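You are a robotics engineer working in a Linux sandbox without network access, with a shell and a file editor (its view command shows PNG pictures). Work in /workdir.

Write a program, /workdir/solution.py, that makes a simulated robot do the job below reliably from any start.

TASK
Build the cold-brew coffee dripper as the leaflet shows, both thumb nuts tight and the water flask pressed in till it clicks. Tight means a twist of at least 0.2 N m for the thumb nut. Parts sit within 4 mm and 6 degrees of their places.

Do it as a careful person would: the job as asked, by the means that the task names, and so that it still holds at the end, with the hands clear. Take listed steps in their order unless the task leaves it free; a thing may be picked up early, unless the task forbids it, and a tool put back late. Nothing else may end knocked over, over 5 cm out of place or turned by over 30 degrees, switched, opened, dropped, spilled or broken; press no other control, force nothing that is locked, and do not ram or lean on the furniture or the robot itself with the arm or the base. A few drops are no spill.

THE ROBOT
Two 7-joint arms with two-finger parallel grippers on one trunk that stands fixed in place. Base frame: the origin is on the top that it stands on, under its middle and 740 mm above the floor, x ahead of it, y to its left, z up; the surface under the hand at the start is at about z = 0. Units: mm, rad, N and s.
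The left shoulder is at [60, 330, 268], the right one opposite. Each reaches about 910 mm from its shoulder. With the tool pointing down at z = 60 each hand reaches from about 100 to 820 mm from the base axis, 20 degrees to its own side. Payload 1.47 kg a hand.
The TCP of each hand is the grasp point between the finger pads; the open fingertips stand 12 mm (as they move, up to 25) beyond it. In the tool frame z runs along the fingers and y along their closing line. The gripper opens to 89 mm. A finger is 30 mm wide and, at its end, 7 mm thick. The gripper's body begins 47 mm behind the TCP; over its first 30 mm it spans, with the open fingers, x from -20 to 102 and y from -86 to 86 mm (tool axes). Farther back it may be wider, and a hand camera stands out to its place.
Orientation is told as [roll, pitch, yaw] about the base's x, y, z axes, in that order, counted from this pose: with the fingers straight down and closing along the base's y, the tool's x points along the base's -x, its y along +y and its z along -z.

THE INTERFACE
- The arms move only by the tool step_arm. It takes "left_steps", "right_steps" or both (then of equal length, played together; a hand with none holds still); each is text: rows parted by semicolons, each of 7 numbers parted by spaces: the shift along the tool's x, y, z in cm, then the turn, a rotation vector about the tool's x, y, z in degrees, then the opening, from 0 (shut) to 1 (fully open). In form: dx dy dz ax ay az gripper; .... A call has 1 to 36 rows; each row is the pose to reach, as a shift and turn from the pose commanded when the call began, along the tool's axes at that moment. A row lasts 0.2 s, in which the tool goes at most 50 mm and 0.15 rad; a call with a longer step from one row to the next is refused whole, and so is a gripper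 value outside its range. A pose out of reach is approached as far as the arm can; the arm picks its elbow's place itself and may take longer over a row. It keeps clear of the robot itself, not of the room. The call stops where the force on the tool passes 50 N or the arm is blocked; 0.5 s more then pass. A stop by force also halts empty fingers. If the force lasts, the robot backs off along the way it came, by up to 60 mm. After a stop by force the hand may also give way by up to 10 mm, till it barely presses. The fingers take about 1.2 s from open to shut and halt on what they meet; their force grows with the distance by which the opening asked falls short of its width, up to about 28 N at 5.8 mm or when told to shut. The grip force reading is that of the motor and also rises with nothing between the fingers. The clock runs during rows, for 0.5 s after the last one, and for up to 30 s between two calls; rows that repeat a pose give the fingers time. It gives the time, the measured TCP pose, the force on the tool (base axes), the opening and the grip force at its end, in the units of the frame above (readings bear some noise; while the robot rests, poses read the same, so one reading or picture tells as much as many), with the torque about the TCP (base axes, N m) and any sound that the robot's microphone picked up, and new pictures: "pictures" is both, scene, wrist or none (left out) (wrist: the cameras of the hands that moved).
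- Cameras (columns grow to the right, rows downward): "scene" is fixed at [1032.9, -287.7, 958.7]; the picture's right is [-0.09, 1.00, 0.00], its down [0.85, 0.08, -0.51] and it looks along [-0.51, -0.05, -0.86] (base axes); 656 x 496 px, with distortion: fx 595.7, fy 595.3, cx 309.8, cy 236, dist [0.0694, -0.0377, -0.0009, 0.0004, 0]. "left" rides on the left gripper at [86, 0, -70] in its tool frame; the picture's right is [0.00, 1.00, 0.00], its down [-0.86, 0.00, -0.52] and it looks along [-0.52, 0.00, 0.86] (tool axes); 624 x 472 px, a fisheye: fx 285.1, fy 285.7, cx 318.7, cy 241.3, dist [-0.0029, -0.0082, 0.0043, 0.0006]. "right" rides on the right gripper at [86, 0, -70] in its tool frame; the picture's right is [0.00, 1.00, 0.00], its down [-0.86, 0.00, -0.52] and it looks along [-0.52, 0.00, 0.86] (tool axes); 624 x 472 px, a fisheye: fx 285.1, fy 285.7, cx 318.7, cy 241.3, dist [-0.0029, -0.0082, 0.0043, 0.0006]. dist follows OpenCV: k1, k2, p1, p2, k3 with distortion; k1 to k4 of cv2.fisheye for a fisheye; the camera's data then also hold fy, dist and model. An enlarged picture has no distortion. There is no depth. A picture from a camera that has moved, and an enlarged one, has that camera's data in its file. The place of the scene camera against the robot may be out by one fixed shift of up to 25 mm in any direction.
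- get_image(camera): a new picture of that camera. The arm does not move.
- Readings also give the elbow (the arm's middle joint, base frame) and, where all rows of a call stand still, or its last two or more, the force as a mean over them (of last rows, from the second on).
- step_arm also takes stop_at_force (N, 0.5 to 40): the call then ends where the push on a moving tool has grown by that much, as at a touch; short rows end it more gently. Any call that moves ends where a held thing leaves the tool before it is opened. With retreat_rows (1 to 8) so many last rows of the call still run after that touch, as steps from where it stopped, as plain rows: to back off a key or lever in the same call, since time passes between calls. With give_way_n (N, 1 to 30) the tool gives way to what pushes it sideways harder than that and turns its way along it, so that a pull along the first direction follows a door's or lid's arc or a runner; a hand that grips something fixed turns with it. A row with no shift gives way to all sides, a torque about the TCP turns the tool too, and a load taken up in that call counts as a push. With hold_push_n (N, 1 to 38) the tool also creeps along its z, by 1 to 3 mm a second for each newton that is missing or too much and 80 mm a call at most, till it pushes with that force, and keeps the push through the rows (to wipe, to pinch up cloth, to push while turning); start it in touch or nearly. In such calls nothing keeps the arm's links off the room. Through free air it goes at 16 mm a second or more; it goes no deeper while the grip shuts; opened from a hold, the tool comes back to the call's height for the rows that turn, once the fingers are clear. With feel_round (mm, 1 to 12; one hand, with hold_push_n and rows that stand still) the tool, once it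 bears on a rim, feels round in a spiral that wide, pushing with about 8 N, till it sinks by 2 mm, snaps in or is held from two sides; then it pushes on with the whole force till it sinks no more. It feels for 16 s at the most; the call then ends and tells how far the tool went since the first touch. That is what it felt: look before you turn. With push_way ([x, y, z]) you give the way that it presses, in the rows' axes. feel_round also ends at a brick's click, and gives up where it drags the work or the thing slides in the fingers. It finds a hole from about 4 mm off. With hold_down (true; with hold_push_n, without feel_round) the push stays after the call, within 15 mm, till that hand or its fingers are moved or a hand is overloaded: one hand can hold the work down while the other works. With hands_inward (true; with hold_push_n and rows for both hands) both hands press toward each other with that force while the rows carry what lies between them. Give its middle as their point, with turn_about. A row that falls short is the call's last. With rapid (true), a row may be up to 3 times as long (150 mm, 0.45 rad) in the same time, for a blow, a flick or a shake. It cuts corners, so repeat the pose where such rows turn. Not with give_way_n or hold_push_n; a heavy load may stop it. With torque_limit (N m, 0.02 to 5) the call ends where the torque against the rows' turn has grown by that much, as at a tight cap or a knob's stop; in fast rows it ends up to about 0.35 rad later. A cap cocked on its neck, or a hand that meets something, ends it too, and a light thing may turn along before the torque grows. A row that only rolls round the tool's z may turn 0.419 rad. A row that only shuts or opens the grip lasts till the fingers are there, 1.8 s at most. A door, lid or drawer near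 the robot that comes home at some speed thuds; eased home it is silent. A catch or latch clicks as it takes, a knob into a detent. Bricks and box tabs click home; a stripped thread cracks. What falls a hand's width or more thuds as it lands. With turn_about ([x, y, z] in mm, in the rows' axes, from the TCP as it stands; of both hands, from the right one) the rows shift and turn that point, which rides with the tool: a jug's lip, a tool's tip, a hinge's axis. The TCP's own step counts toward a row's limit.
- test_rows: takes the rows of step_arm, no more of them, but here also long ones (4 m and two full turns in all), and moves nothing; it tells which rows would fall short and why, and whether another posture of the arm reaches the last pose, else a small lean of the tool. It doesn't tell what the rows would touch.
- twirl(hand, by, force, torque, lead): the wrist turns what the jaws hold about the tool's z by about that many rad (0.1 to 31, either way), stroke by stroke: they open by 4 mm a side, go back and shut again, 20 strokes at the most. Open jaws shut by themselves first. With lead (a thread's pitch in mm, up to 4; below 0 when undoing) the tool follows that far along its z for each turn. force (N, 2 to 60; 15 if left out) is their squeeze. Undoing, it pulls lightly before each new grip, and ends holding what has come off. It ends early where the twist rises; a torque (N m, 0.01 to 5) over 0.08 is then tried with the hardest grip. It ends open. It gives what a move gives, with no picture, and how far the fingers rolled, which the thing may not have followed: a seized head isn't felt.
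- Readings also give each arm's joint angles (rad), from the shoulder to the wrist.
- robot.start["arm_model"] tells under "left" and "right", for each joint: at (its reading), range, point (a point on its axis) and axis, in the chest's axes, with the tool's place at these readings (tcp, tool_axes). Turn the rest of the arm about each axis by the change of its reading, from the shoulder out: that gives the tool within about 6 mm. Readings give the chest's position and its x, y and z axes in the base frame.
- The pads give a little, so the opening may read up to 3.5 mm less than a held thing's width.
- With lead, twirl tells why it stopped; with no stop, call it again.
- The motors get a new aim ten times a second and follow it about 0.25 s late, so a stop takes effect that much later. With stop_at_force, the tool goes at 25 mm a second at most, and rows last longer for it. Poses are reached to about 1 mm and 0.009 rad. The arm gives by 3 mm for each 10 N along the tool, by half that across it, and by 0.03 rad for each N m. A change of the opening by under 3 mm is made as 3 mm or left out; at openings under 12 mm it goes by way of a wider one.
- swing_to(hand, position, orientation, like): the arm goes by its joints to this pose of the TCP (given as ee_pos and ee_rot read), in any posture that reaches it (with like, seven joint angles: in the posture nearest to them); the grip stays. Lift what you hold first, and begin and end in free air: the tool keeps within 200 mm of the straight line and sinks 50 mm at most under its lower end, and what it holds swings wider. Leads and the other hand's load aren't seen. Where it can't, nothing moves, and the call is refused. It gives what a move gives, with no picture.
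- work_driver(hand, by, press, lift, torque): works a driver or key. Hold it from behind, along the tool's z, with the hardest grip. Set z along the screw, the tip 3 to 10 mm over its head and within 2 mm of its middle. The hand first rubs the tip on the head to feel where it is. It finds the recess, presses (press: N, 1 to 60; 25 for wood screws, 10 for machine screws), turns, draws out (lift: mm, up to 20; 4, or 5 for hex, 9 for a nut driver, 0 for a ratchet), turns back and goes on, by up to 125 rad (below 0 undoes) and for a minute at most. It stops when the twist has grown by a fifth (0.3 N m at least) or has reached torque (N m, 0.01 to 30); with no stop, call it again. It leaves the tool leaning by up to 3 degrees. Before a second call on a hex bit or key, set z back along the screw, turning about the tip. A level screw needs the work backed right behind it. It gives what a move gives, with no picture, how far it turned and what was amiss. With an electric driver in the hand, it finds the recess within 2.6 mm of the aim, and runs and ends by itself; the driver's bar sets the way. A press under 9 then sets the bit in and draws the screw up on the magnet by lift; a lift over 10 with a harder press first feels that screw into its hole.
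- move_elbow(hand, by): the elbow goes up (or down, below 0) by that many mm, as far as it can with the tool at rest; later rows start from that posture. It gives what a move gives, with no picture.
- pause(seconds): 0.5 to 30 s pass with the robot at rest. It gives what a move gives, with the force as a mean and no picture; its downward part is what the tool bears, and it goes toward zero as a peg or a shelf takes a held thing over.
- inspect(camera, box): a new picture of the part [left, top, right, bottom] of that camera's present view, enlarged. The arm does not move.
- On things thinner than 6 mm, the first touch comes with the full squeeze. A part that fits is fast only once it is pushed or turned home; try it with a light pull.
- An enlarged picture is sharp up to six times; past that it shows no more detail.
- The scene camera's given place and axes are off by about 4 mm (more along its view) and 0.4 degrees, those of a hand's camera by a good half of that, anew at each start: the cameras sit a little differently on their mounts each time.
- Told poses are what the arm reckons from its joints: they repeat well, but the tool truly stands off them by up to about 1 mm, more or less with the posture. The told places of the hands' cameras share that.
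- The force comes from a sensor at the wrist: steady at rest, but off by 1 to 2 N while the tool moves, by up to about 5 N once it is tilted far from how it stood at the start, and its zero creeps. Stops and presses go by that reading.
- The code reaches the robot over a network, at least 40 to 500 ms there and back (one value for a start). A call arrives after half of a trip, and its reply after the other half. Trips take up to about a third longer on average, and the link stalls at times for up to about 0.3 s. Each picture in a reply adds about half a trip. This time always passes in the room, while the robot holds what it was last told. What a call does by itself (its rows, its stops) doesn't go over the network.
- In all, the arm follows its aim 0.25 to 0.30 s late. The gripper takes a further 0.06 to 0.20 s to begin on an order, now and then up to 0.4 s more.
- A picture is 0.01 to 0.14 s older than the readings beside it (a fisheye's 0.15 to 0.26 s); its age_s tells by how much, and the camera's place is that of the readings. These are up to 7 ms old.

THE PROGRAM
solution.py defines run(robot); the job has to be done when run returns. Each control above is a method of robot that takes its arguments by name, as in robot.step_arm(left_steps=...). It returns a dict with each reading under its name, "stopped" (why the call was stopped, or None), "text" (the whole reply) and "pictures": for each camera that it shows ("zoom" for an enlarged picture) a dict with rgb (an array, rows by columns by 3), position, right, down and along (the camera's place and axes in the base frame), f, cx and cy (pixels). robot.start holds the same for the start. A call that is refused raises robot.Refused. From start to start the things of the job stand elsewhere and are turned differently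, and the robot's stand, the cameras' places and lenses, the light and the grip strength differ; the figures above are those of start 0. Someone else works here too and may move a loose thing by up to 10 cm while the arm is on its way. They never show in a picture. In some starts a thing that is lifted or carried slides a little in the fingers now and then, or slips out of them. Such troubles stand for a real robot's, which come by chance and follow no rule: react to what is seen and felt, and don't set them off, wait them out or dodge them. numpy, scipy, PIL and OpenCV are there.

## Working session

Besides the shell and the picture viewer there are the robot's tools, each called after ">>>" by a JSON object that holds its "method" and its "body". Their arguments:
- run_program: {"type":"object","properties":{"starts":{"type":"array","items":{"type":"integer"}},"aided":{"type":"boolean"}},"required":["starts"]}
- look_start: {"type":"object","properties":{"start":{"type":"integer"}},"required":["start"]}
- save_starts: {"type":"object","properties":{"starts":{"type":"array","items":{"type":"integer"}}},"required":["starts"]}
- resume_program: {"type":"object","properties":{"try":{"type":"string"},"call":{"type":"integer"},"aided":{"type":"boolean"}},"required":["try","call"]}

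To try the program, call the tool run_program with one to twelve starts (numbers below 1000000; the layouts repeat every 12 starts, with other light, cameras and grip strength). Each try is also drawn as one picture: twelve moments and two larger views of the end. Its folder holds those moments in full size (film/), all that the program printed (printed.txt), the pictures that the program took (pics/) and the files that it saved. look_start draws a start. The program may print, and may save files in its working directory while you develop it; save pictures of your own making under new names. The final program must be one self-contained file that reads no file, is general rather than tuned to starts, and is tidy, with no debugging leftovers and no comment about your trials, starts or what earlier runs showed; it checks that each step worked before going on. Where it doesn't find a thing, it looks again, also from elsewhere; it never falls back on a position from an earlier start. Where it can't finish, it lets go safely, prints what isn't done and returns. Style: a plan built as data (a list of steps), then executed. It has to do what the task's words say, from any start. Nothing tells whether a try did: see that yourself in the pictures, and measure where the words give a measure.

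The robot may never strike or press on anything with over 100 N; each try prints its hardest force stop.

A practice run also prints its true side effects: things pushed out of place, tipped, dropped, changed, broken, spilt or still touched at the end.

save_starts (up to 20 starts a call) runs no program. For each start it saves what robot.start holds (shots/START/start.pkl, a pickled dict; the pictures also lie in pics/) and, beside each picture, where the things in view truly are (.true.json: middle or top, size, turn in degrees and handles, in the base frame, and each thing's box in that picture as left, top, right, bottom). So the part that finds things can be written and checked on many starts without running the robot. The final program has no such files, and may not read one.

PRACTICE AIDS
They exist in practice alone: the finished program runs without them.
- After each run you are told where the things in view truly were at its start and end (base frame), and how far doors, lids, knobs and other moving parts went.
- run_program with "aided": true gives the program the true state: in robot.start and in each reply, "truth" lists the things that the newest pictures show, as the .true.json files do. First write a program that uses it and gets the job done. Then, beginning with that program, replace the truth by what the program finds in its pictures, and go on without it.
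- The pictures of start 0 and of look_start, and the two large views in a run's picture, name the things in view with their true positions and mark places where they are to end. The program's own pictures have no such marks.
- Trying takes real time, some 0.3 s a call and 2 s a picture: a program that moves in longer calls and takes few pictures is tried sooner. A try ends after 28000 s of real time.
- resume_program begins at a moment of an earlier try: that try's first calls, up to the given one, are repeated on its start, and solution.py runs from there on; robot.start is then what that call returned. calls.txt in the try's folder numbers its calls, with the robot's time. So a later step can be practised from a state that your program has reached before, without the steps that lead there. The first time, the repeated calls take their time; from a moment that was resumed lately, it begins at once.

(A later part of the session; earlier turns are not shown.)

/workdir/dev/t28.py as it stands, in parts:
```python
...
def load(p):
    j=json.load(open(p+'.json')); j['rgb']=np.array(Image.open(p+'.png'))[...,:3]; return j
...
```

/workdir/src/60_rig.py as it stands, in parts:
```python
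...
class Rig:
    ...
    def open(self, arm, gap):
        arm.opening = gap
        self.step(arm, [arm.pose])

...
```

View /workdir/runs/039_start143/film.png

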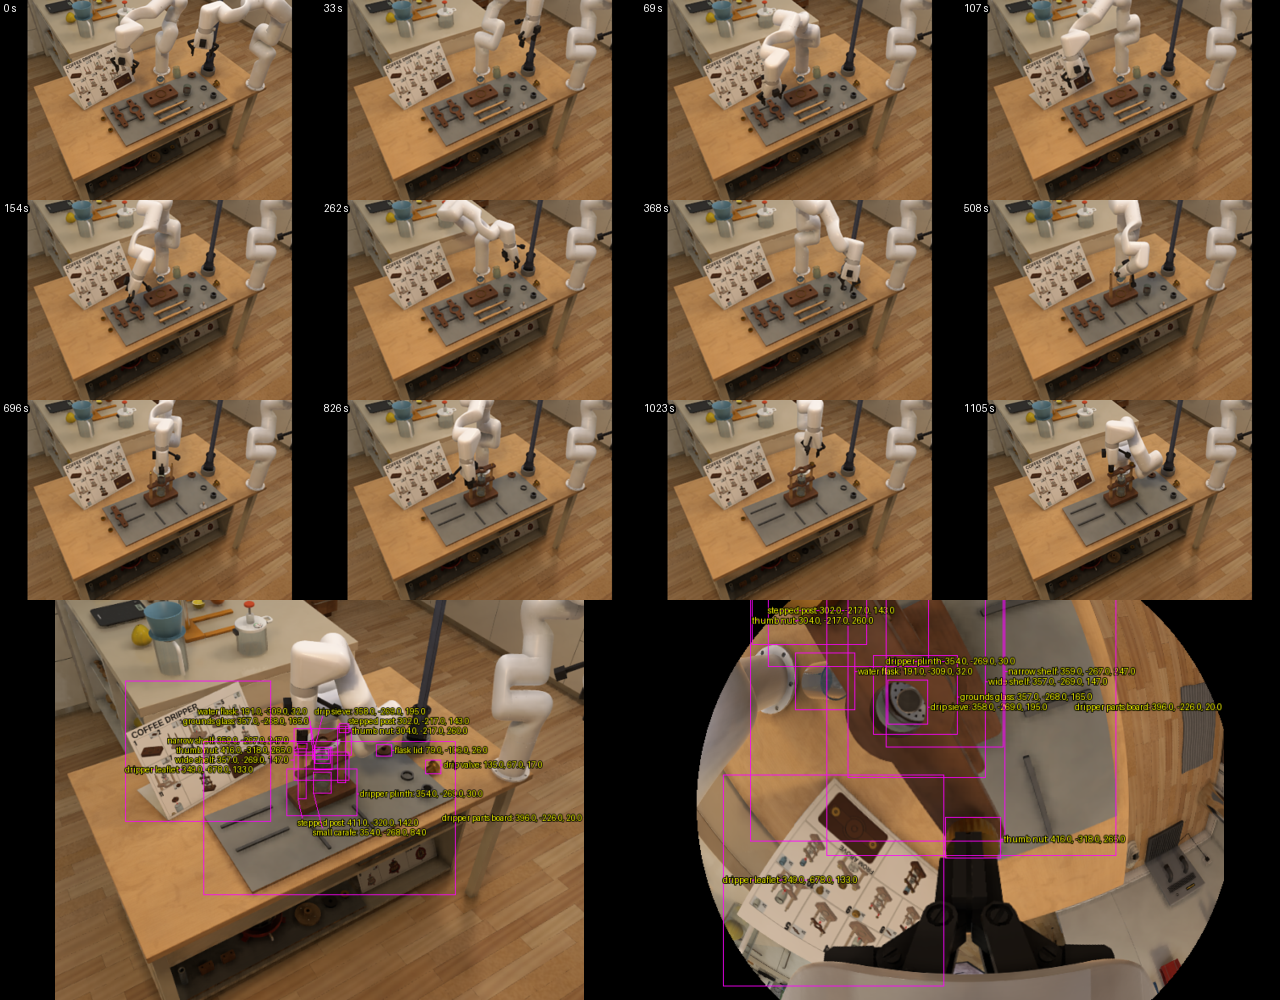

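```bash
cd /workdir && grep -n "RANGE\|LIMIT\|range\"" solution.py | head -20; sed -n '/^class Planner/,/^class Setback/p' solution.py
```

```text
class Planner:
    """Finds ways for the arms among the bodies of the room."""

    def __init__(self, bodies, arms):
        self.bodies, self.arms = bodies, arms
        self.random = np.random.default_rng(0)
        self.remembered = {}
        self.barred = []                        # (side, tool pose) that is not to be tried again
        self.shunned = [Body(FENCE, frame())]   # room in which something may stand

    def one(self, kind):
        return next(body for body in self.bodies if body.kind is kind)

    def things(self, *ignored):
        held = [arm.held for arm in self.arms.values()]
        return [body for body in self.bodies + ROBOT if body not in ignored and body not in held]

    def obstacles(self, *ignored):
        return self.things(*ignored) + self.shunned

    @contextlib.contextmanager
    def shunning(self, kind, pose):
        self.shunned.append(Body(kind, pose))
        try:
            yield
        finally:
            self.shunned.pop()

    @contextlib.contextmanager
    def venturing(self, side, pose):
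        """Bars a tool pose if what is tried for it fails."""
        self.barred.append((side, pose))
        yield
        self.barred[:] = [entry for entry in self.barred if entry[1] is not pose]

    def arm_gaps(self, side, joints, parked=True):
        """Clearance of an arm's links from the room, from the other arm (parked or as it is) and from itself."""
        balls, radii = whole_arm(side, joints)
        idle = self.arms[OTHER[side]]
        things = [body for body in self.obstacles() if body not in ROBOT]
        count = len(BALL_RADII)
        return np.min([
            np.min(gaps(balls[..., :count, :], things, 135) - BALL_RADII - BALL_BULGES, -1),
            np.min(gaps(balls[..., FOREARM_BALLS:count, :], ROBOT, 75) - BALL_RADII[FOREARM_BALLS:], -1) - 8,
            ball_gaps(balls, radii, *whole_arm(idle.side, idle.rest if parked else idle.joints)) - 45,
            ball_gaps(balls[..., WRIST_BALLS:, :], radii[WRIST_BALLS:],
                      balls[..., :FOREARM_BALLS, :], radii[:FOREARM_BALLS]) - 8,
            ball_gaps(balls[..., count:, :], radii[count:],
                      balls[..., FOREARM_BALLS:WRIST_BALLS, :], radii[FOREARM_BALLS:WRIST_BALLS])], 0)

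    def efforts(self, side, pose):
        """The postures that reach a pose, and what each costs."""
        options = postures(side, pose)
        costs = (0.4 * strain(side, options) + 90 * np.maximum(0, droop(side, options) - DROOPY + 0.07) ** 2
                 + np.abs(options - self.arms[side].joints) @ JOINT_LEVERS / 3500)
        return options[costs < 4.5], costs[costs < 4.5]

    def least_efforts(self, side, poses):
        """About the least that reaching each pose costs."""
        least = []
        for pose, key in zip(poses, np.round(poses * [9, 9, 9, 0.04]).astype(int)):
            key = side, key.tobytes(), self.arms[side].joints.tobytes()
            if key not in self.remembered:
                self.remembered[key] = self.efforts(side, pose)[1].min(initial=99) if pose[2, 2] < 0.3 else 99
            least.append(self.remembered[key])
        return np.array(least)

    def good_postures(self, side, pose, count=3):
        """A few unlike postures that reach a pose with the links clear, as (cost, joints)."""
        options, costs = self.efforts(side, pose)
        if not len(options) or any(side == other and np.all(np.array(apart(pose, barred)) < (25, 0.2))
                                   for other, barred in self.barred):
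            return []
        room = self.arm_gaps(side, options)
        costs = np.where(room > 0, costs + 0.02 * np.maximum(0, 25 - room), np.inf)
        chosen = []
        while len(chosen) < count and np.isfinite(costs.min()):
            best = np.argmin(costs)
            chosen.append((costs[best], options[best]))
            costs[np.abs(options - options[best]).max(1) < 0.5] = np.inf
        return chosen

    def visit(self, side, body, seat, tool, budget):
        """The visit of a hand, at tool in the part's frame, to a part in its seat; None if there is none in budget."""
        kind, pose, grip = body.kind, seat.pose @ tool, inverse(tool)
        width, others = kind.grip[2], self.obstacles(body)
        shut = hand_gaps(pose, width, others)
        if shut < SNUG:
            return None
        openings = np.minimum(width + np.array([26, 16, 9, 5]), FULL_GAP)
        room = np.array([hand_gaps(pose, opening, others) for opening in openings])
        costs = tightness(np.minimum(room, shut)) + [0, 0.1, 0.4, 1.2]
        opening, cost = openings[np.argmin(costs)], costs.min() + seat.cost
        options = self.good_postures(side, pose) if cost < budget else []
        if not options or cost + options[0][0] > budget:
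            return None

        backs = np.array([shifted(pose, -pose[:3, 2] * way) for way in np.arange(10, 181, 10)])
        room = hand_gaps(backs, opening, others)
        own = hand_gaps(backs, opening, [Body(kind, seat.pose)])
        backs = way_out(backs, np.minimum(room, own + 1), np.minimum(room, own), 5)
        if backs is None:
            return None
        for slant in (0, 1):
            rises = np.arange(10, seat.entry + 141, 10)
            lifts = np.array([shifted(pose, Z * rise - slant * max(0, rise - seat.entry - 20) * pose[:3, 2])
                              for rise in rises])
            room, load = hand_gaps(lifts, width, others), load_gaps(lifts, kind, grip, others)
            guided = rises < seat.entry + 8
            lifts = way_out(lifts, np.where(guided, room, np.minimum(room, load + 2)), np.minimum(room, load),
                            int(seat.entry + 45) // 10)
            if lifts is None:
                continue
            for effort, joints in options:
                ways = [follow(side, joints, [*way[2::3], way[-1]]) for way in (backs, lifts)]
                if cost + effort < budget and all(way is not None and self.arm_gaps(side, way).min() > 0
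                                                  and joint_room(way).min() > 0.12 for way in ways):
                    return Visit(side, pose, grip, opening, backs, lifts, ways[0][-1], ways[1][-1],
                                 cost + effort + 0.3 * slant)
        return None

    def prospects(self, side, body, seats, tools, budget):
        """The pairs of a seat and a pose of the tool on a part that may be within budget, as (least cost, pair)."""
        pairs = list(itertools.product(seats, tools))
        poses = (np.array([seat.pose for seat in seats])[:, None] @ tools).reshape(-1, 4, 4)
        least = self.least_efforts(side, poses) + np.repeat([seat.cost for seat in seats], len(tools))
        cheap = np.flatnonzero(least < budget)
        if len(cheap):
            least[cheap] += tightness(hand_gaps(poses[cheap], body.kind.grip[2], self.obstacles(body), 7))
        return [(least[k], pairs[k]) for k in np.argsort(least) if least[k] < budget]

    def best_visit(self, side, body, prospects, budget):
        best = None
        for least, (seat, tool) in prospects:
            visit = self.visit(side, body, seat, tool, budget) if least < budget else None
            if visit:
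                best, budget = visit, visit.cost - 0.15
        return best

    def placing(self, side, body, seats, grip, budget=9.0):
        """The best way to set a part down that is held with this grip."""
        tools = turns_about_axis(body.kind, False) @ inverse(grip)
        return self.best_visit(side, body, self.prospects(side, body, seats, tools, budget), budget)

    def transfers(self, body, seats, axial, entry, budget):
        """Better and better ways to take a part up, out of a guide as deep as entry, to set it in one of the seats."""
        for (cost, on_axis, tool), side in itertools.product(grips(body.kind), SIDES):
            tools, spent = turns_about_axis(body.kind, True) @ tool, cost + self.arms[side].reluctance
            for choice in tools[:, None] if body.kind.folds == 2 else [tools]:
                if (axial and not on_axis) or spent > budget - 0.4 or not closes_freely(body.kind, choice[0]):
                    continue
                picks = self.prospects(side, body, [Seat(body.pose, entry)], choice, budget - spent)
                places = picks and self.prospects(side, body, seats, turns_about_axis(body.kind, False) @ choice[0],
                                                  budget - spent - picks[0][0])
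                place = places and self.best_visit(side, body, places, budget - spent - picks[0][0])
                pick = place and self.best_visit(side, body, picks, budget - spent - place.cost)
                if pick:
                    budget = spent + pick.cost + place.cost - 0.2
                    yield pick

    def transfer(self, body, seats, axial=False, entry=0.0):
        self.remembered = {}
        return [None, *self.transfers(body, seats, axial, entry, 8)][-1] if seats else None

    def leads_on(self, body, seat, goals, axial):
        """Whether a part could be taken from a seat to one of the goals."""
        pose, body.pose = body.pose, seat.pose
        try:
            return any(self.transfers(body, goals, axial, 0, 7))
        finally:
            body.pose = pose

    def resting_places(self, body, attitude, lift):
        """Seats over free spots of the board, lift mm clear of it, for a part that has an attitude but for its yaw."""
        grid = itertools.product(range(-300, 301, 20), range(-110, 111, 20), [BOARD_TOP])
        spots = to_world(self.one(BOARD).pose, list(grid))
        standing = [other for other in self.obstacles(body) if other.kind not in (BOARD, TABLE)]
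        room = np.min([gaps(spots + Z * z, standing, 110) for z in (5, 60, 130)], 0)
        merits = room - np.abs(np.linalg.norm(spots - SHOULDER["right"] * [1, 1, 0], axis=1) - 450) / 8
        seats = []
        for _ in range(3):
            spot = spots[np.argmax(merits)]
            merits[np.linalg.norm(spots - spot, axis=1) < 120] = -np.inf
            for yaw in np.arange(0, 2 * np.pi, np.pi / 2 if attitude[2, 2] < 1 or body.kind.folds else 7):
                axes = spin(2, yaw) @ attitude
                lowest = ((body.shape.corners - body.shape.middle) @ axes[2]).min()
                seats.append(Seat(frame(spot - axes @ body.shape.middle + (lift - lowest) * Z, axes)))
        return seats

    def swing_gaps(self, arm, joints):
        """Clearance of an arm, its hand and its load in each posture."""
        poses, others = tool_pose(arm.side, joints), self.obstacles()
        room = hand_gaps(poses, arm.gap, others, 3) - 1
        if arm.held:
            room = np.minimum(room, load_gaps(poses, arm.held.kind, arm.grip, others))
        return np.minimum(room, self.arm_gaps(arm.side, joints, False) + ROOMY - 2)

    def retreat(self, arm, gap):
        """The tool poses along the roomiest straight way on which a hand gets room to swing, and to open to a gap."""
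        others, back, ways = self.obstacles(), -arm.pose[:3, 2], []
        for direction in (Z, unit(Z + back), back):
            poses = np.array([shifted(arm.pose, direction * way) for way in np.arange(0, 201, 10)])
            room = np.minimum(hand_gaps(poses, arm.gap, others), np.maximum(hand_gaps(poses, gap, others), 0))
            if arm.held:
                room = np.minimum(room, load_gaps(poses, arm.held.kind, arm.grip, others))
            room = np.minimum(room, ROOMY)
            while len(poses) > 1 and follow(arm.side, arm.joints, poses) is None:
                poses, room = poses[:-2], room[:-2]
            count = np.argmax(room) + 1
            ways.append((10 * room.max() + 5 * np.minimum(room[:count], 0).sum() + np.sum(room[:count] - ROOMY) / 20,
                         poses[1:count]))
        return max(ways, key=lambda way: way[0])[1]

    def risks(self, arm, joints):
        """For each posture, how far (mm) a load is held beyond the edge of the board, and how far the elbow droops."""
        overhang = np.zeros(len(joints))
        if arm.held:
            middles = carried(tool_pose(arm.side, joints) @ arm.grip, arm.held.shape.middle[None])[:, 0]
            overhang = np.max(np.abs(to_local(self.one(BOARD).pose, middles)[:, :2]) - BOARD.shape.box[1, :2], 1)
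        return np.column_stack([overhang, droop(arm.side, joints)])

    def can_swing(self, arm, start, end, margin, bounds):
        """Whether the way is clear by a margin, but for its very ends, when all joints turn evenly along it."""
        path = np.linspace(start, end, int(np.abs(end - start) @ JOINT_LEVERS / (margin + 5)) + 3)
        if np.any(self.risks(arm, path) > bounds):
            return False
        room = self.swing_gaps(arm, path)
        eased = margin / 7 * np.arange(len(path)) - 3
        return np.all(room > np.minimum(np.minimum(room[0] + eased, room[-1] + eased[::-1]), margin))

    def waypoints(self, arm, goal):
        """Batches of postures through which a way to a goal may lead, the likeliest first."""
        for spread in (0, 0.05, 0.25, 0.25, 0.5, 0.5, 0.8, 0.8):
            shares = np.tile([0, 1, 0.5], 18 if spread else 6)[:, None] * np.ones(7)
            if spread:
                shares[::2] = self.random.integers(2, size=shares[::2].shape)
            raised = np.resize([amount * turn for turn in RAISES for amount in np.repeat([0.18, 0.4, 0.7], 3)],
                               shares.shape)
            yield arm.joints + shares * (goal - arm.joints) + raised + self.random.normal(0, spread, shares.shape)
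            if not spread:
                yield np.array([*escapes(arm.side, arm.joints), *escapes(arm.side, goal), *arm.trail, arm.rest])

    def route(self, arm, goal, direct, margin):
        """Postures through which the arm can swing to the goal with as little risk as it can, or None."""
        bounds = np.maximum(self.risks(arm, [arm.joints, goal]).max(0) + [10, 0.03], [-15, DROOPY])
        for leeway in ((0, 0), (0, 0.15), (np.inf, 0.15), (np.inf, np.inf)):
            if route := self.route_within(arm, goal, direct, margin, bounds + leeway):
                return route
        return None

    def route_within(self, arm, goal, direct, margin, bounds):
        nodes = [arm.joints, goal]
        blocked, free = set() if direct else {(0, 1)}, set()
        for extra in self.waypoints(arm, goal):
            extra = extra[(joint_room(extra).min(1) > 0.2) & (strain(arm.side, extra) < 9)]
            if len(extra):
                clear = (self.swing_gaps(arm, extra) > margin + 3) & np.all(self.risks(arm, extra) < bounds, 1)
                nodes += list(extra[clear])
            lengths = np.abs(np.array(nodes)[:, None] - nodes) @ JOINT_LEVERS + 150
            for _ in range(40):
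                for pair in blocked:
                    lengths[pair] = np.inf
                before = csgraph.dijkstra(lengths, indices=0, return_predecessors=True)[1]
                if before[1] < 0:
                    break
                path = [1]
                while path[0]:
                    path.insert(0, before[path[0]])
                for a, b in zip(path, path[1:]):
                    if (a, b) not in free and not self.can_swing(arm, nodes[a], nodes[b], margin, bounds):
                        blocked.add((a, b))
                        break
                    free.add((a, b))
                else:
                    return [nodes[k] for k in path[1:]]
        return None

    def vantage(self, arm, point, distance, rise, bearing, ignored=()):
        """The posture from which the hand's camera sees a point as nearly as it can from the wished direction."""
        options = []
        for farther, steeper, aside, roll in itertools.product((0, 50, 110), (0, 0.25, -0.25),
                                                               np.radians(range(-180, 180, 30)), (0, -0.8, 0.8)):
            toward = heading(bearing + aside, min(rise + steeper, 1.5))
            options.append((farther / 110 + 2.5 * angle_between(toward, heading(bearing, rise)) + 0.5 * abs(roll),
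                            point + (distance + farther) * toward,
                            spin(2, bearing + aside + np.pi) @ spin(1, min(rise + steeper, 1.5) - np.pi / 2)
                            @ spin(2, roll) @ spin(1, GAZE) @ POINTING_DOWN))
        best, budget = None, np.inf
        for cost, eye, axes in sorted(options, key=lambda option: option[0]):
            if cost > budget:
                break
            pose = frame(eye - axes @ arm.mount[:3, 3], axes)
            if (hand_gaps(pose, arm.gap, self.obstacles()) < ROOMY + 3
                    or gaps(np.linspace(eye, point, 40)[:-3], self.things(*ignored)).min() < 0):
                continue
            for effort, joints in self.good_postures(arm.side, pose, 1):
                if cost + effort < budget:
                    best, budget = joints, cost + effort
        return best


def escapes(side, joints):
    """Postures on straight ways up and back from a posture."""
    pose = tool_pose(side, joints)
    for direction in (Z, -pose[:3, 2], unit(Z - pose[:3, 2])):
        path = [joints]
        for way in range(50, 301, 50):
            path = follow(side, path[-1], [shifted(pose, way * direction)])
            if path is None:
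                break
            yield path[-1]


def legs(arm, start, end, bend):
    """Postures on an even turn of the joints, so close that the tool goes nearly straight from each to the next.

    With a load, it also turns nearly evenly, and where the elbow droops, no joint turns far; bend is the share of the
    usual tolerance that is allowed.
    """
    path = np.linspace(start, end, 9)
    poses = tool_pose(arm.side, path)
    distance, angle = np.max([apart(pose, blend(poses[0], poses[-1], k / 8)) for k, pose in enumerate(poses)], 0)
    sink = poses[[0, -1], 2, 3].min() - poses[:, 2, 3].min()
    turn = np.abs(end - start).max() * (droop(arm.side, end) > 0.45)
    if max(distance / 170, sink / 35, turn / 0.9, angle / 0.05 if arm.held else 0) < bend:
        return [end]
    return legs(arm, start, path[4], bend) + legs(arm, path[4], end, bend)


def tightness(room):
    return np.where(room < SNUG, np.inf, 0.02 * np.maximum(0, 15 - room) + 0.25 * np.maximum(0, 4.5 - room))


def way_out(poses, passing, ending, least):
    """The first poses of a straight way: at least so many, none too tight, and up to one that has room to swing."""
    blocked = np.flatnonzero(passing < SNUG)
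    ending = np.minimum(ending, ROOMY)[:blocked[0] if len(blocked) else None]
    if len(ending) <= least or ending[least:].max() < 9:
        return None
    return poses[:least + np.argmax(ending[least:]) + 1]


# ---------------------------------------------------------------- the robot


class Setback(Exception):
```

```bash
cd /workdir && python3 - <<'E'
import pickle,glob
s=pickle.load(open(sorted(glob.glob('shots/*/start.pkl'))[0],'rb'))
for side in ('left','right'):
    m=s['arm_model'][side]
    print(side,[ (j['range']) for j in (m['joints'] if isinstance(m,dict) and 'joints' in m else m)] if True else m)
E
grep -h "twirl" runs/037_start13[1-4]/log.txt | cut -c1-330
```

```text
   [420] t886 twirl r {'by': 31, 'force': 15, 'torque': 0.3, 'lead': 1.25} -> [301.2, -215.0, 286.8] F[0.4, 0.3, -0.1] g41.8  ['fingers rolled: 18.326', 'strokes: 7']
   [422] t949 twirl r {'by': 31, 'force': 15, 'torque': 0.3, 'lead': 1.25} -> [301.2, -213.8, 284.7] F[0.6, 0.3, 0.2] g41.0  ['fingers rolled: 15.533', 'strokes: 6']
   [424] t986 twirl r {'by': 31, 'force': 15, 'torque': 0.3, 'lead': 1.25} -> [301.2, -215.8, 283.3] F[0.5, 0.2, 0.6] g41.0 the twist at the wrist rose to the torque asked for ['fingers rolled: 4.189', 'strokes: 4']
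   [452] t1096 twirl r {'by': 31, 'force': 15, 'torque': 0.3, 'lead': 1.25} -> [408.0, -318.7, 288.2] F[0.7, 0.4, 0.1] g41.0  ['fingers rolled: 19.199', 'strokes: 7']
   [454] t1160 twirl r {'by': 31, 'force': 15, 'torque': 0.3, 'lead': 1.25} -> [407.3, -320.4, 285.5] F[0.9, 0.2, 0.1] g41.0  ['fingers rolled: 15.708', 'strokes: 6']
   [456] t1188 twirl r {'by': 31, 'force': 15, 'torque': 0.3, 'lead': 1.25} -> [409.0, -320.2, 284.1] F[0.9, 0.2, 0.0] g41.0 the twist at the wrist rose to the torque asked for ['fingers rolled: 2.531', 'strokes: 3']
   [469] t1221 twirl r {'by': 31, 'force': 15, 'torque': 0.3, 'lead': 1.25} -> [299.7, -215.8, 283.2] F[0.7, 0.2, -0.1] g41.0 the twist at the wrist rose to the torque asked for ['fingers rolled: 0.017', 'strokes: 2']
   [465] t980 twirl r {'by': 31, 'force': 15, 'torque': 0.3, 'lead': 1.25} -> [301.3, -216.1, 284.0] F[-0.7, -0.1, 0.6] g41.2  ['fingers rolled: 18.326', 'strokes: 7']
   [467] t1043 twirl r {'by': 31, 'force': 15, 'torque': 0.3, 'lead': 1.25} -> [301.0, -215.4, 282.2] F[-0.6, 0.2, 1.0] g41.2  ['fingers rolled: 15.533', 'strokes: 6']
   [469] t1080 twirl r {'by': 31, 'force': 15, 'torque': 0.3, 'lead': 1.25} -> [302.4, -215.8, 282.1] F[-0.7, -0.3, 0.5] g41.2 the twist at the wrist rose to the torque asked for ['fingers rolled: 4.171', 'strokes: 4']
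   [496] t1188 twirl r {'by': 31, 'force': 15, 'torque': 0.3, 'lead': 1.25} -> [407.2, -320.1, 284.3] F[-0.9, -0.4, 0.7] g41.6  ['fingers rolled: 20.42', 'strokes: 7']
   [498] t1252 twirl r {'by': 31, 'force': 15, 'torque': 0.3, 'lead': 1.25} -> [410.0, -319.6, 281.2] F[-0.8, 0.2, 0.6] g41.6  ['fingers rolled: 15.708', 'strokes: 6']
   [500] t1277 twirl r {'by': 31, 'force': 15, 'torque': 0.3, 'lead': 1.25} -> [408.4, -319.7, 280.1] F[-0.5, 0.3, 0.6] g41.2 the twist at the wrist rose to the torque asked for ['fingers rolled: 2.007', 'strokes: 3']
   [527] t1330 twirl r {'by': 31, 'force': 15, 'torque': 0.3, 'lead': 1.25} -> [299.5, -215.0, 280.6] F[-0.3, 0.3, 0.8] g41.2 the twist at the wrist rose to the torque asked for ['fingers rolled: 0.017', 'strokes: 2']
   [465] t893 twirl r {'by': 31, 'force': 15, 'torque': 0.3, 'lead': 1.25} -> [301.0, -215.1, 287.3] F[0.6, -0.2, 0.5] g41.2  ['fingers rolled: 17.977', 'strokes: 7']
   [467] t956 twirl r {'by': 31, 'force': 15, 'torque': 0.3, 'lead': 1.25} -> [300.5, -216.1, 283.4] F[0.3, -0.1, 0.7] g41.2  ['fingers rolled: 15.708', 'strokes: 6']
   [469] t993 twirl r {'by': 31, 'force': 15, 'torque': 0.3, 'lead': 1.25} -> [302.4, -215.5, 283.9] F[0.5, -0.3, 0.7] g41.2 the twist at the wrist rose to the torque asked for ['fingers rolled: 4.154', 'strokes: 4']
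   [516] t1138 twirl r {'by': 31, 'force': 15, 'torque': 0.3, 'lead': 1.25} -> [407.8, -320.2, 287.3] F[1.1, -0.1, 0.7] g41.2  ['fingers rolled: 19.373', 'strokes: 7']
   [518] t1202 twirl r {'by': 31, 'force': 15, 'torque': 0.3, 'lead': 1.25} -> [408.5, -320.0, 283.8] F[1.0, 0.0, 0.4] g41.2  ['fingers rolled: 15.708', 'strokes: 6']
   [520] t1228 twirl r {'by': 31, 'force': 15, 'torque': 0.3, 'lead': 1.25} -> [406.8, -320.9, 281.9] F[0.9, 0.0, 1.0] g41.2 the twist at the wrist rose to the torque asked for ['fingers rolled: 2.426', 'strokes: 3']
   [533] t1256 twirl r {'by': 31, 'force': 15, 'torque': 0.3, 'lead': 1.25} -> [300.0, -216.3, 282.1] F[1.1, -0.1, 0.7] g40.7 the twist at the wrist rose to the torque asked for ['fingers rolled: 0.017', 'strokes: 2']
   [427] t904 twirl r {'by': 31, 'force': 15, 'torque': 0.3, 'lead': 1.25} -> [299.7, -213.2, 285.2] F[-0.7, -0.1, 0.5] g41.5  ['fingers rolled: 19.548', 'strokes: 7']
   [429] t967 twirl r {'by': 31, 'force': 15, 'torque': 0.3, 'lead': 1.25} -> [300.4, -213.8, 282.3] F[-0.7, -0.1, 0.3] g41.5  ['fingers rolled: 15.882', 'strokes: 6']
   [431] t993 twirl r {'by': 31, 'force': 15, 'torque': 0.3, 'lead': 1.25} -> [301.6, -213.8, 281.4] F[-0.4, -0.1, 0.2] g41.1 the twist at the wrist rose to the torque asked for ['fingers rolled: 2.426', 'strokes: 3']
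   [460] t1102 twirl r {'by': 31, 'force': 15, 'torque': 0.3, 'lead': 1.25} -> [408.1, -321.2, 284.4] F[-1.4, -0.1, 0.9] g41.5  ['fingers rolled: 17.628', 'strokes: 7']
   [462] t1167 twirl r {'by': 31, 'force': 15, 'torque': 0.3, 'lead': 1.25} -> [408.8, -321.1, 284.0] F[-0.8, 0.0, 0.8] g41.5  ['fingers rolled: 15.708', 'strokes: 6']
   [464] t1206 twirl r {'by': 31, 'force': 15, 'torque': 0.3, 'lead': 1.25} -> [408.1, -323.1, 281.2] F[-0.4, -0.3, 0.4] g41.1 the twist at the wrist rose to the torque asked for ['fingers rolled: 4.695', 'strokes: 4']
   [476] t1237 twirl r {'by': 31, 'force': 15, 'torque': 0.3, 'lead': 1.25} -> [301.5, -216.2, 281.0] F[-0.7, -0.2, 1.1] g41.5 the twist at the wrist rose to the torque asked for ['fingers rolled: 0.017', 'strokes: 2']
  File "<stdin>", line 5, in <module>
TypeError: string indices must be integers, not 'str'
```

```bash
cd /workdir && sed -n '/^# -* the arms/,/^# -* [a-z]/p' solution.py | head -5; grep -n "^# ---" solution.py; grep -n "def joint_room" solution.py; awk '/^SIDES/{f=1} f{print; n++} n>150{exit}' solution.py
```

```text
# ---------------------------------------------------------------- the arms and hands as models

SIDES = ("right", "left")
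OTHER = {"right": "left", "left": "right"}
PARKED = {"right": (130, -600, 400), "left": (310, 410, 450)}
16:# ---------------------------------------------------------------- geometry
106:# ---------------------------------------------------------------- solids
334:# ---------------------------------------------------------------- the kit (mm; z is up in the finished dripper)
458:# ---------------------------------------------------------------- pictures
672:# ---------------------------------------------------------------- finding things
925:# ---------------------------------------------------------------- the arms and hands as models
1099:# ---------------------------------------------------------------- planning of motions
1539:# ---------------------------------------------------------------- the robot
1735:# ---------------------------------------------------------------- looking
2081:# ---------------------------------------------------------------- handling
2232:# ---------------------------------------------------------------- the steps
2562:# ---------------------------------------------------------------- the plan
962:def joint_room(joints):
SIDES = ("right", "left")
OTHER = {"right": "left", "left": "right"}
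PARKED = {"right": (130, -600, 400), "left": (310, 410, 450)}
SHOULDER = {"left": np.array([60.0, 330, 268]), "right": np.array([60.0, -330, 268])}
JOINT_SIGN = {"left": np.array([-1.0, 1, -1, 1, -1, 1, -1]), "right": np.ones(7)}
JOINT_LOW = np.array([-3.054, -2.024, -3.054, -0.052, -3.054, -1.658, -3.054])
JOINT_HIGH = np.array([3.054, 2.059, 3.054, 3.159, 3.054, 3.106, 3.054])
JOINT_LEVERS = np.array([500.0, 500, 300, 400, 200, 250, 110])     # mm that the hand goes for each rad
RAISES = np.array([[0, -1.0, 0, 0, 0, -0.4, 0], [0, 0, 0, -1.3, 0, 0.7, 0]])    # turns that raise the hand
GAZE = np.radians(18)                                               # lean of the tool from a line of sight
UPPER_ARM, FOREARM, WRIST = np.array([52.5, 0, 293]), np.array([-77.5, 0, 342.5]), np.array([-76, 0, 246.9])
POINTING_DOWN = np.diag([-1.0, 1, -1])
HAND_CAMERA = np.array([86.0, 0, -70])
FULL_GAP = 88.9
PAD_LENGTH, PAD_HALF_WIDTH = 42.0, 15.0


def links(side, joints):
    """Axes of the seven links, and the places of the elbow, the wrist and the TCP."""
    joints = np.asarray(joints) * JOINT_SIGN[side]
    axes = [spin(2, joints[..., 0])]
    for k in range(1, 7):
        axes.append(axes[-1] @ spin(2 - k % 2, joints[..., k]))
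    elbow = SHOULDER[side] + axes[2] @ UPPER_ARM
    wrist = elbow + axes[3] @ FOREARM
    return axes, elbow, wrist, wrist + axes[5] @ WRIST


def tool_pose(side, joints):
    axes, _, _, tcp = links(side, joints)
    pose = np.zeros(tcp.shape[:-1] + (4, 4))
    pose[..., :3, :3], pose[..., :3, 3], pose[..., 3, 3] = axes[6] * [-1, -1, 1], tcp, 1
    return pose


def joint_room(joints):
    return np.minimum(joints - JOINT_LOW, JOINT_HIGH - joints)


def postures(side, pose):
    """Joint angles that reach a tool pose, in closed form for each angle of the last joint."""
    q7 = np.linspace(-2.9, 2.9, 84)
    wrist_axes = pose[:3, :3] @ spin(2, -q7 - np.pi)
    line = pose[:3, 3] - wrist_axes @ WRIST - SHOULDER[side]
    reach = np.linalg.norm(line, axis=1)
    upper, fore = np.linalg.norm(UPPER_ARM), np.linalg.norm(FOREARM)
    found = []
    with np.errstate(invalid="ignore"):
        q4 = (np.arccos((reach ** 2 - upper ** 2 - fore ** 2) / (2 * upper * fore))
              + angle_between(UPPER_ARM, FOREARM))
        in_forearm = unit(spin(1, -q4) @ UPPER_ARM + FOREARM)
        in_wrist = np.einsum("nji,nj->ni", wrist_axes, unit(line))
        for bend in (1, -1):
            q6 = wrap(bend * np.arccos(in_forearm[:, 2] / np.hypot(in_wrist[:, 0], in_wrist[:, 2]))
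                      - np.arctan2(in_wrist[:, 0], in_wrist[:, 2]))
            unbent = np.einsum("nij,nj->ni", spin(1, q6), in_wrist)
            q5 = wrap(np.arctan2(0, in_forearm[:, 0]) - np.arctan2(unbent[:, 1], unbent[:, 0]))
            m = wrist_axes @ spin(1, -q6) @ spin(2, -q5) @ spin(1, -q4)
            for s in (1, -1):
                found.append(np.stack([np.arctan2(s * m[:, 1, 2], s * m[:, 0, 2]), s * np.arccos(m[:, 2, 2]),
                                       np.arctan2(s * m[:, 2, 1], -s * m[:, 2, 0]), q4, q5, q6, q7], 1))
    found = np.concatenate(found) * JOINT_SIGN[side]
    return found[np.all(joint_room(found) > 0.1, 1)]


def droop(side, joints):
    """How far the elbow is from pointing up off the line from the shoulder to the wrist: 0 if it does, 1 if level."""
    _, elbow, wrist, _ = links(side, joints)
    line = wrist - SHOULDER[side]
    return 1 - unit(np.cross(line, np.cross(elbow - SHOULDER[side], line)))[..., 2]


def strain(side, joints):
    """How awkward a posture is: elbow low, wrist behind the mast, links twisted or straight, joints near their ends."""
    _, elbow, wrist, _ = links(side, joints)
    behind = np.clip(1 - wrist[..., 0] / 100, 0, 1) * (np.abs(wrist[..., 1]) < SHOULDER["left"][1])
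    return ((np.maximum(0, 520 - elbow[..., 2]) / 110) ** 2 + 4 * behind + 0.25 * joints[..., 2] ** 2
            + 0.25 * joints[..., 4] ** 2 + 8 * np.sum(np.maximum(0, 0.45 - joint_room(joints)) ** 2, -1)
            + 8 * np.maximum(0, 0.85 - joints[..., 3]) ** 2 + 5 * np.maximum(0, 0.4 - np.abs(joints[..., 5])) ** 2)


def follow(side, joints, poses):
    """The joint angles with which an arm follows tool poses, or None where it can't."""
    path = []
    for pose in poses:
        before = joints
        for _ in range(8):
            axes, elbow, wrist, tcp = links(side, joints)
            miss = np.concatenate([(pose[:3, 3] - tcp) / 300, turn_vector(pose[:3, :3] @ (axes[6] * [-1, -1, 1]).T)])
            if np.linalg.norm(miss) < 1e-3:
                break
            hinges = np.array([axes[k][:, 2 - k % 2] for k in range(7)]) * JOINT_SIGN[side][:, None]
            levers = tcp - np.array([SHOULDER[side]] * 3 + [elbow, wrist, wrist, tcp])
            jacobian = np.hstack([np.cross(hinges, levers) / 300, hinges])
            joints = joints + jacobian @ np.linalg.solve(jacobian.T @ jacobian + 1e-4 * np.eye(6), miss)
        else:
            return None
        if joint_room(joints).min() < 0.05 or np.abs(joints - before).max() > 0.5:
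            return None
        path.append(joints)


def straight(start, end, spacing=15.0):
    """Tool poses along the straight way from start to end, without the first."""
    distance, angle = apart(start, end)
    count = max(1, int(np.ceil(max(distance / spacing, angle / 0.12))))
    return [blend(start, end, (k + 1) / count) for k in range(count)]


def arm_balls(side, joints):
    """Middles of balls that fill an arm, from the shoulder to the flange; their radii are BALL_RADII."""
    axes, elbow, wrist, tcp = links(side, joints)
    shoulder = SHOULDER[side]
    balls = [shoulder + axes[1] @ [0, y * JOINT_SIGN[side][0], z] for y, z in ((80, 0), (80, 55), (80, 110), (20, 130))]
    balls += [shoulder + axes[2] @ np.array(p, float) for p in ((0, 0, 190), (25, 0, 245), (52, 0, 293))]
    balls += [elbow + axes[3] @ np.array([-77.5 * min(1, z / 80), 0, z]) for z in np.linspace(45, 342.5, 7)]
    balls += [(wrist + tcp) / 2 - axes[6][..., 2] * 115] + [tcp - axes[6][..., 2] * z for z in (245, 205, 170)]
    return np.stack(balls, -2)


BALL_RADII = np.array([47.0] * 4 + [45] * 3 + [44] * 7 + [42] * 4)
BALL_BULGES = np.array([10.0] * 4 + [30, 55, 60] + [60, 55, 35, 30, 40, 50, 50] + [15, 8, 5, 8])
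FOREARM_BALLS, WRIST_BALLS = 7, 12
HAND_BALLS = np.array([[0, 22, -115], [0, -22, -115], [0, 50, -60], [0, -50, -60], [0, 0, -20], [92, 0, -82],
                       [-40, 0, -98]], float)
HAND_BALL_RADII = np.array([36.0, 36, 28, 28, 30, 26, 24])


def fingertip(gap):
    """How far the fingertips stand beyond the TCP; they swing on links of 55 mm."""
    return np.sqrt(55 ** 2 - ((gap - 18) / 2) ** 2) - 30


class Hand:
    """The gripper at one opening, in the tool frame."""

    def __init__(self, gap):
        half, tip = gap / 2, fingertip(gap)
        knee_y = np.interp(gap, [0, 27, 58, 89], [52, 64, 74, 86])
        knee_z = np.interp(gap, [0, 27, 58, 89], [-38, -45, -53, -62])
        root = tip - PAD_LENGTH

        def pair(*pieces):
            return [Taper(*[(z, -x, x, *sorted((s * y0, s * y1))) for z, x, y0, y1 in piece])
                    for piece in pieces for s in (1, -1)]

        fingers = pair([(tip, 15, half, half + 7), (tip - 11, 15, half, half + 7)],
                       [(tip - 11, 15.5, half, half + 13), (root, 15.5, half, half + 13)])
        linkage = pair([(root, 14, half + 3, half + 16), (-72, 14, 14, 26)],
                       [(root + 3, 9, half + 8, half + 18), (knee_z, 9, knee_y - 24, knee_y)],
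```

```bash
cd /workdir && sed -n '/^class Arm:/,/^def with_axis_across/p' solution.py; sed -n '/^def differs/,/^# -* the steps/p' solution.py
```

```text
class Arm:
    """The readings of one arm, and what its hand holds."""

    def __init__(self, side, start):
        self.side, self.reluctance = side, 0.9 * SIDES.index(side)
        self.held = self.grip = None        # a body, and its pose in the tool frame
        self.calibrated = False
        self.dead_ends = 0                  # how often in a row no way was found for it
        self.trail = collections.deque(maxlen=10)       # the latest postures that it has swung through
        self.note(start)
        self.opening = self.gap
        options = postures(side, frame(PARKED[side], spin(2, np.pi / 2) @ POINTING_DOWN))
        self.rest = options[np.argmin(strain(side, options))]
        self.mount = inverse(self.pose) @ told_pose(start["pictures"][side])

    def note(self, reply):
        position, angles, self.joints, self.gap, self.force, self.torque = (
            np.array(reply[f"{self.side}_{name}"], float)[()]
            for name in ("ee_pos", "ee_rot", "joint angles", "finger_gap", "contact_force", "torque"))
        self.pose = frame(position, Rotation.from_euler("xyz", angles).as_matrix() @ POINTING_DOWN)
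        if self.held:
            self.held.pose = self.pose @ self.grip

    def hold(self, body, pose):
        self.held, self.grip, body.pose = body, inverse(self.pose) @ pose, pose

    def rows(self, poses):
        lines = []
        for pose in poses:
            change = inverse(self.pose) @ pose
            row = [*change[:3, 3] / 10, *np.degrees(turn_vector(change[:3, :3])), min(1, self.opening / FULL_GAP)]
            lines.append(" ".join(f"{value:.4f}" for value in row))
        return {f"{self.side}_steps": "; ".join(lines)}


class Rig:
    """The robot's controls and cameras."""

    def __init__(self, robot, bodies):
        self.robot, self.lenses = robot, robot.start["pictures"]
        self.arms = {side: Arm(side, robot.start) for side in SIDES}
        self.planner = Planner(bodies, self.arms)
        self.corrections = {camera: np.eye(4) for camera in self.lenses}
        self.greys = dict.fromkeys(self.lenses, USUAL_GREY)
        self.settled, self.sounds = True, ""

    def call(self, control, **arguments):
        reply = getattr(self.robot, control)(**arguments)
        for arm in self.arms.values():
            arm.note(reply)
        self.settled = control == "pause"
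        self.sounds += " ".join(line for line in reply["text"].splitlines() if line.startswith("heard"))
        for arm in self.arms.values():
            if arm.held and arm.gap < arm.held.kind.grip[2] - 5:
                body, arm.held = arm.held, None
                raise Astray(body, "slipped out of the fingers")
        return reply

    def settle(self):
        if not self.settled:
            self.call("pause", seconds=0.5)

    def step(self, arm, poses, **options):
        """Takes the tool through poses; gives the last reply."""
        for first in range(0, len(poses), 36):
            reply = self.call("step_arm", **arm.rows(poses[first:first + 36]), **options)
            if reply["stopped"]:
                break
        return reply

    def glide(self, arm, pose, pace=20.0, **options):
        """Moves the tool straight to a pose, by pace mm a row; raises a setback if it doesn't get there."""
        for _ in range(2):
            stopped = self.step(arm, straight(arm.pose, pose, pace), **options)["stopped"]
            if apart(arm.pose, pose)[0] < 3:
                return
            if stopped:
                break
        raise Setback(f"the {arm.side} hand was held up")

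    def open(self, arm, gap):
        arm.opening = gap
        self.step(arm, [arm.pose])

    def withdraw(self, arm, gap=None):
        """Takes a hand straight out from among things, and then sets its opening if a gap is given."""
        poses = self.planner.retreat(arm, gap or arm.gap)
        if len(poses):
            self.step(arm, poses, stop_at_force=20)
        if gap and abs(gap - arm.gap) > 2:
            self.open(arm, gap)

    def hop(self, arm, joints):
        """Swings an arm to a posture by the robot's own way; tells whether it got there."""
        pose = tool_pose(arm.side, joints)
        angles = Rotation.from_matrix(pose[:3, :3] @ POINTING_DOWN).as_euler("xyz")
        try:
            reply = self.call("swing_to", hand=arm.side, position=pose[:3, 3].tolist(), orientation=angles.tolist(),
                              like=joints.tolist())
        except self.robot.Refused:
            return False
        if reply["stopped"]:
            raise Knock(f"the {arm.side} arm was stopped ({reply['stopped']})")
        return np.abs(arm.joints - joints).max() < 0.6

    def swing(self, arm, goal):
        """Takes an arm to a posture, round what is in the way; the other arm is parked first."""
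        if goal is not arm.rest:
            self.park(self.arms[OTHER[arm.side]])
        for bend, direct in ((1, True), (0.25, True), (0.5, False), (0.5, False)):
            route = self.planner.route(arm, goal, direct, max(7, ROOMY - 3 - 4 * arm.dead_ends))
            if not route:
                break
            arm.trail.extend([arm.joints, *route[:-1]])
            if all(self.hop(arm, joints) for start, end in zip([arm.joints, *route], route)
                   for joints in legs(arm, start, end, bend)):
                arm.dead_ends = 0
                return
        arm.dead_ends += 1
        self.planner.barred.append((arm.side, tool_pose(arm.side, goal)))
        raise NoWay(f"the {arm.side} arm finds no way")

    def park(self, arm):
        if apart(arm.pose, tool_pose(arm.side, arm.rest))[0] > 10:
            self.swing(arm, arm.rest)

    def view(self, camera, picture):
        blinds = [(body.shape, body.pose, 3.0) for body in ROBOT]
        for arm in self.arms.values():
            if arm.side == camera:
                blinds.append((hand(arm.gap).shape, arm.pose, 1.2))
            else:
                blinds.append((Shape(Balls(*whole_arm(arm.side, arm.joints))), np.eye(4), 15.0))
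        pose = told_pose(picture)
        if camera in self.arms:
            pose[:3, 3] = to_world(self.arms[camera].pose, self.arms[camera].mount[:3, 3])
        return View(picture, pose @ self.corrections[camera], blinds, self.greys[camera])

    def picture(self, camera):
        self.settle()
        return self.view(camera, self.robot.get_image(camera=camera)["pictures"][camera])

    def prospect(self, camera):
        """A view without a new picture, to tell where things would show in one."""
        lens = self.lenses[camera]
        view = self.view(camera, lens)
        if camera in self.arms:
            view.camera = self.arms[camera].pose @ self.arms[camera].mount @ self.corrections[camera]
        return view

    def close_up(self, camera, points):
        """A picture that is enlarged to show some points."""
        self.settle()
        view = self.prospect(camera)
        pixels = view.project(points)
        pixels = pixels[view.contains(pixels, 0)]
        if not len(pixels):
            return self.picture(camera)
        size = np.array(view.rgb.shape[1::-1])
        half = np.minimum(np.maximum(np.ptp(pixels, axis=0) / 2 + 6, 40), (size - 2) / 2)
        if half.max() > 215:
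            return self.picture(camera)
        middle = np.clip((pixels.min(0) + pixels.max(0)) / 2, half, size - 1 - half)
        box = np.concatenate([middle - half, middle + half]).round().astype(int).tolist()
        return self.view(camera, self.robot.inspect(camera=camera, box=box)["pictures"]["zoom"])


# ---------------------------------------------------------------- looking

SURE = 0.5          # share of a part's edges that agree where it truly is
CERTAIN = 0.65      # share that another thing doesn't reach
LIKELY = 0.33       # merit of a match that is worth a closer look
PLAYS = (1.2, 3, 7, 3, 3, 7, 7)                 # how far (mm) a thing is taken to be off, fit after fit
TIPS = (0, 0.3, -0.3, 0.6, -0.6, 0.9, -0.9)     # how far (rad) a part is taken to have tipped between the pads


def with_axis_across(grip, kind):
def differs(a, b, distance, angle):
    return np.any(np.array(apart(a, b)) > (distance, angle))


def has_slid(arm, grip):
    """Whether a held part lies markedly otherwise in the hand than in an earlier grip."""
    top = frame(Z * arm.held.kind.grip[1])
    return differs(arm.grip @ top, grip @ top, 5, 0.09)


def over(arm, seat, height):
    """The tool pose, nearest to the present one, that holds a part squarely at a height over its seat."""
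    body = arm.held
    axes = turn_onto(body.pose[:3, 2], seat.pose[:3, 2]) @ body.pose[:3, :3]
    if body.kind.folds:
        axes = axes @ spin(2, wrap(body.kind.folds * yaw_of(axes.T @ seat.pose[:3, 0])) / body.kind.folds)
    return frame(seat.pose[:3, 3] + height * Z, axes) @ inverse(arm.grip)


def height_over(arm, seat):
    return arm.held.pose[2, 3] - seat.pose[2, 3]


class Hands:
    """Takes parts up and sets them down."""

    def __init__(self, rig, scout):
        self.rig, self.planner, self.scout = rig, rig.planner, scout
        self.origin = None      # the seat from which the held part was taken
        self.taken = None       # the side and the tool pose with which it was taken

    def approach(self, body, visit):
        """Brings an open hand to a part, looking at that on the way; gives the arm."""
        arm, tool = self.rig.arms[visit.side], inverse(visit.grip)
        self.scout.prepare(arm)
        self.rig.withdraw(arm, visit.opening)
        with self.planner.venturing(arm.side, visit.pose):
            self.rig.swing(arm, visit.back_joints)
        for way, pace in ((35, 10), (0, 4)):
            view = self.rig.close_up(arm.side, around(body, 15))
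            if body.home is None and not self.scout.track(view, body):
                raise Astray(body, "isn't where it was")
            if body.home is not None and not self.scout.track_dripper([view], body.middle):
                raise Astray(self.scout.one(PLINTH), "isn't where it was")
            goal = body.pose @ tool
            if differs(goal, visit.pose, 9, 0.2):
                raise Setback(f"the {body.kind.name} has moved")
            with self.planner.venturing(arm.side, visit.pose):
                self.rig.glide(arm, shifted(goal, -way * goal[:3, 2]), pace, stop_at_force=6)
        return arm

    def sees_in_hand(self, arm, view=None):
        return self.scout.track_held(view or self.rig.close_up(arm.side, around(arm.held, 15)), arm)

    def look_in_hand(self, arm, view=None):
        if not self.sees_in_hand(arm, view):
            self.rig.settle()
            raise Astray(arm.held, "doesn't lie in the hand as it should")

    def pick(self, body, visit, entry=0.0):
        """Takes a part up, out of a guide as deep as entry; gives the arm."""
        arm = self.approach(body, visit)
        self.origin, self.taken = Seat(body.pose, entry), (arm.side, visit.pose)
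        self.rig.open(arm, 0)
        if abs(arm.gap + 0.3 - body.kind.grip[2]) > 3:
            self.planner.barred.append(self.taken)
            self.rig.open(arm, visit.opening)
            raise Astray(body, "isn't between the fingers as it should be")
        arm.hold(body, arm.pose @ with_axis_across(inverse(arm.pose) @ body.pose, body.kind))
        lifts = [shifted(arm.pose, pose[:3, 3] - visit.pose[:3, 3]) for pose in visit.lifts]
        if self.rig.step(arm, lifts, stop_at_force=15)["stopped"]:
            self.rig.settle()
            raise Setback(f"the {body.kind.name} caught on something")
        self.look_in_hand(arm)
        return arm

    def descend(self, arm, seat, gate):
        """Lowers a held part till it meets something, slowly at the gate and near its seat."""
        heights = [height_over(arm, seat)]
        while heights[-1] > -6:
            heights.append(heights[-1] - (4 if 8 < heights[-1] < gate - 4 else 1))
        self.rig.step(arm, [shifted(arm.pose, (height - heights[0]) * Z) for height in heights], stop_at_force=5)

    def release(self, arm, visit):
        """Opens the hand and takes it back along its axis."""
        arm.held = None
        self.rig.open(arm, visit.opening)
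        self.rig.glide(arm, shifted(arm.pose, visit.backs[-1][:3, 3] - visit.pose[:3, 3]), 10, stop_at_force=8)

    def carry(self, arm, seats):
        """Takes a held part to above one of some seats; gives the visit there, or None if there is no way."""
        for _ in range(4):
            visit = self.planner.placing(arm.side, arm.held, seats, arm.grip)
            with contextlib.suppress(NoWay):
                if visit:
                    with self.planner.venturing(arm.side, visit.pose):
                        self.rig.swing(arm, visit.lift_joints)
                return visit
        return None

    def put_down(self, arm, seats):
        """Sets a held part down in one of some seats; tells whether there was a way to."""
        body = arm.held
        visit = self.carry(arm, seats)
        if not visit:
            return False
        self.sees_in_hand(arm)
        seat = Seat(visit.pose @ visit.grip)
        self.rig.step(arm, straight(arm.pose, over(arm, seat, 8), 8), stop_at_force=5)
        self.descend(arm, seat, 0)
        self.release(arm, visit)
        if not self.scout.track(self.rig.close_up(arm.side, around(body, 15)), body):
            raise Astray(body, "didn't stay where it was put")
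        return True

    def resting_places(self, body):
        """Groups of free seats for a part: upright if it can stand, and lying if it is round or long."""
        ways = (body.kind.stands, AXES, 0), (body.kind.folds != 2, spin(1, np.pi / 2), 2)
        return [self.planner.resting_places(body, attitude, lift) for suits, attitude, lift in ways if suits]

    def put_aside(self, arm):
        """Sets a held part down on a free spot, or else where it came from; at worst as it hangs in the hand."""
        self.rig.withdraw(arm)
        groups = self.resting_places(arm.held)
        askew = [self.planner.resting_places(arm.held, POINTING_DOWN @ arm.grip[:3, :3], lift) for lift in (2, 8, 16)]
        if any(self.put_down(arm, seats) for seats in (groups[0], [self.origin], groups[-1], *askew)):
            self.planner.barred.append(self.taken)

    def stopovers(self, body, goal, axial):
        """The free seats from which a part can go on to a goal, and then those from which it can go to these."""
        free, goals = sum(self.resting_places(body), []), [goal]
        for axial in (axial, False):
            goals = [seat for seat in free if goals and self.planner.leads_on(body, seat, goals, axial)]
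            free = [seat for seat in free if seat not in goals]
            yield goals

    def relay(self, body, entry, groups):
        """Takes a part to a seat of the first group that it can be taken to; tells whether there was one."""
        for seats in groups:
            visit = self.planner.transfer(body, seats, entry=entry)
            if visit:
                arm = self.pick(body, visit, entry)
                if not self.put_down(arm, seats):
                    raise Setback(f"there is no way to set the {body.kind.name} down")
                return True
        return False


# ---------------------------------------------------------------- the steps
```

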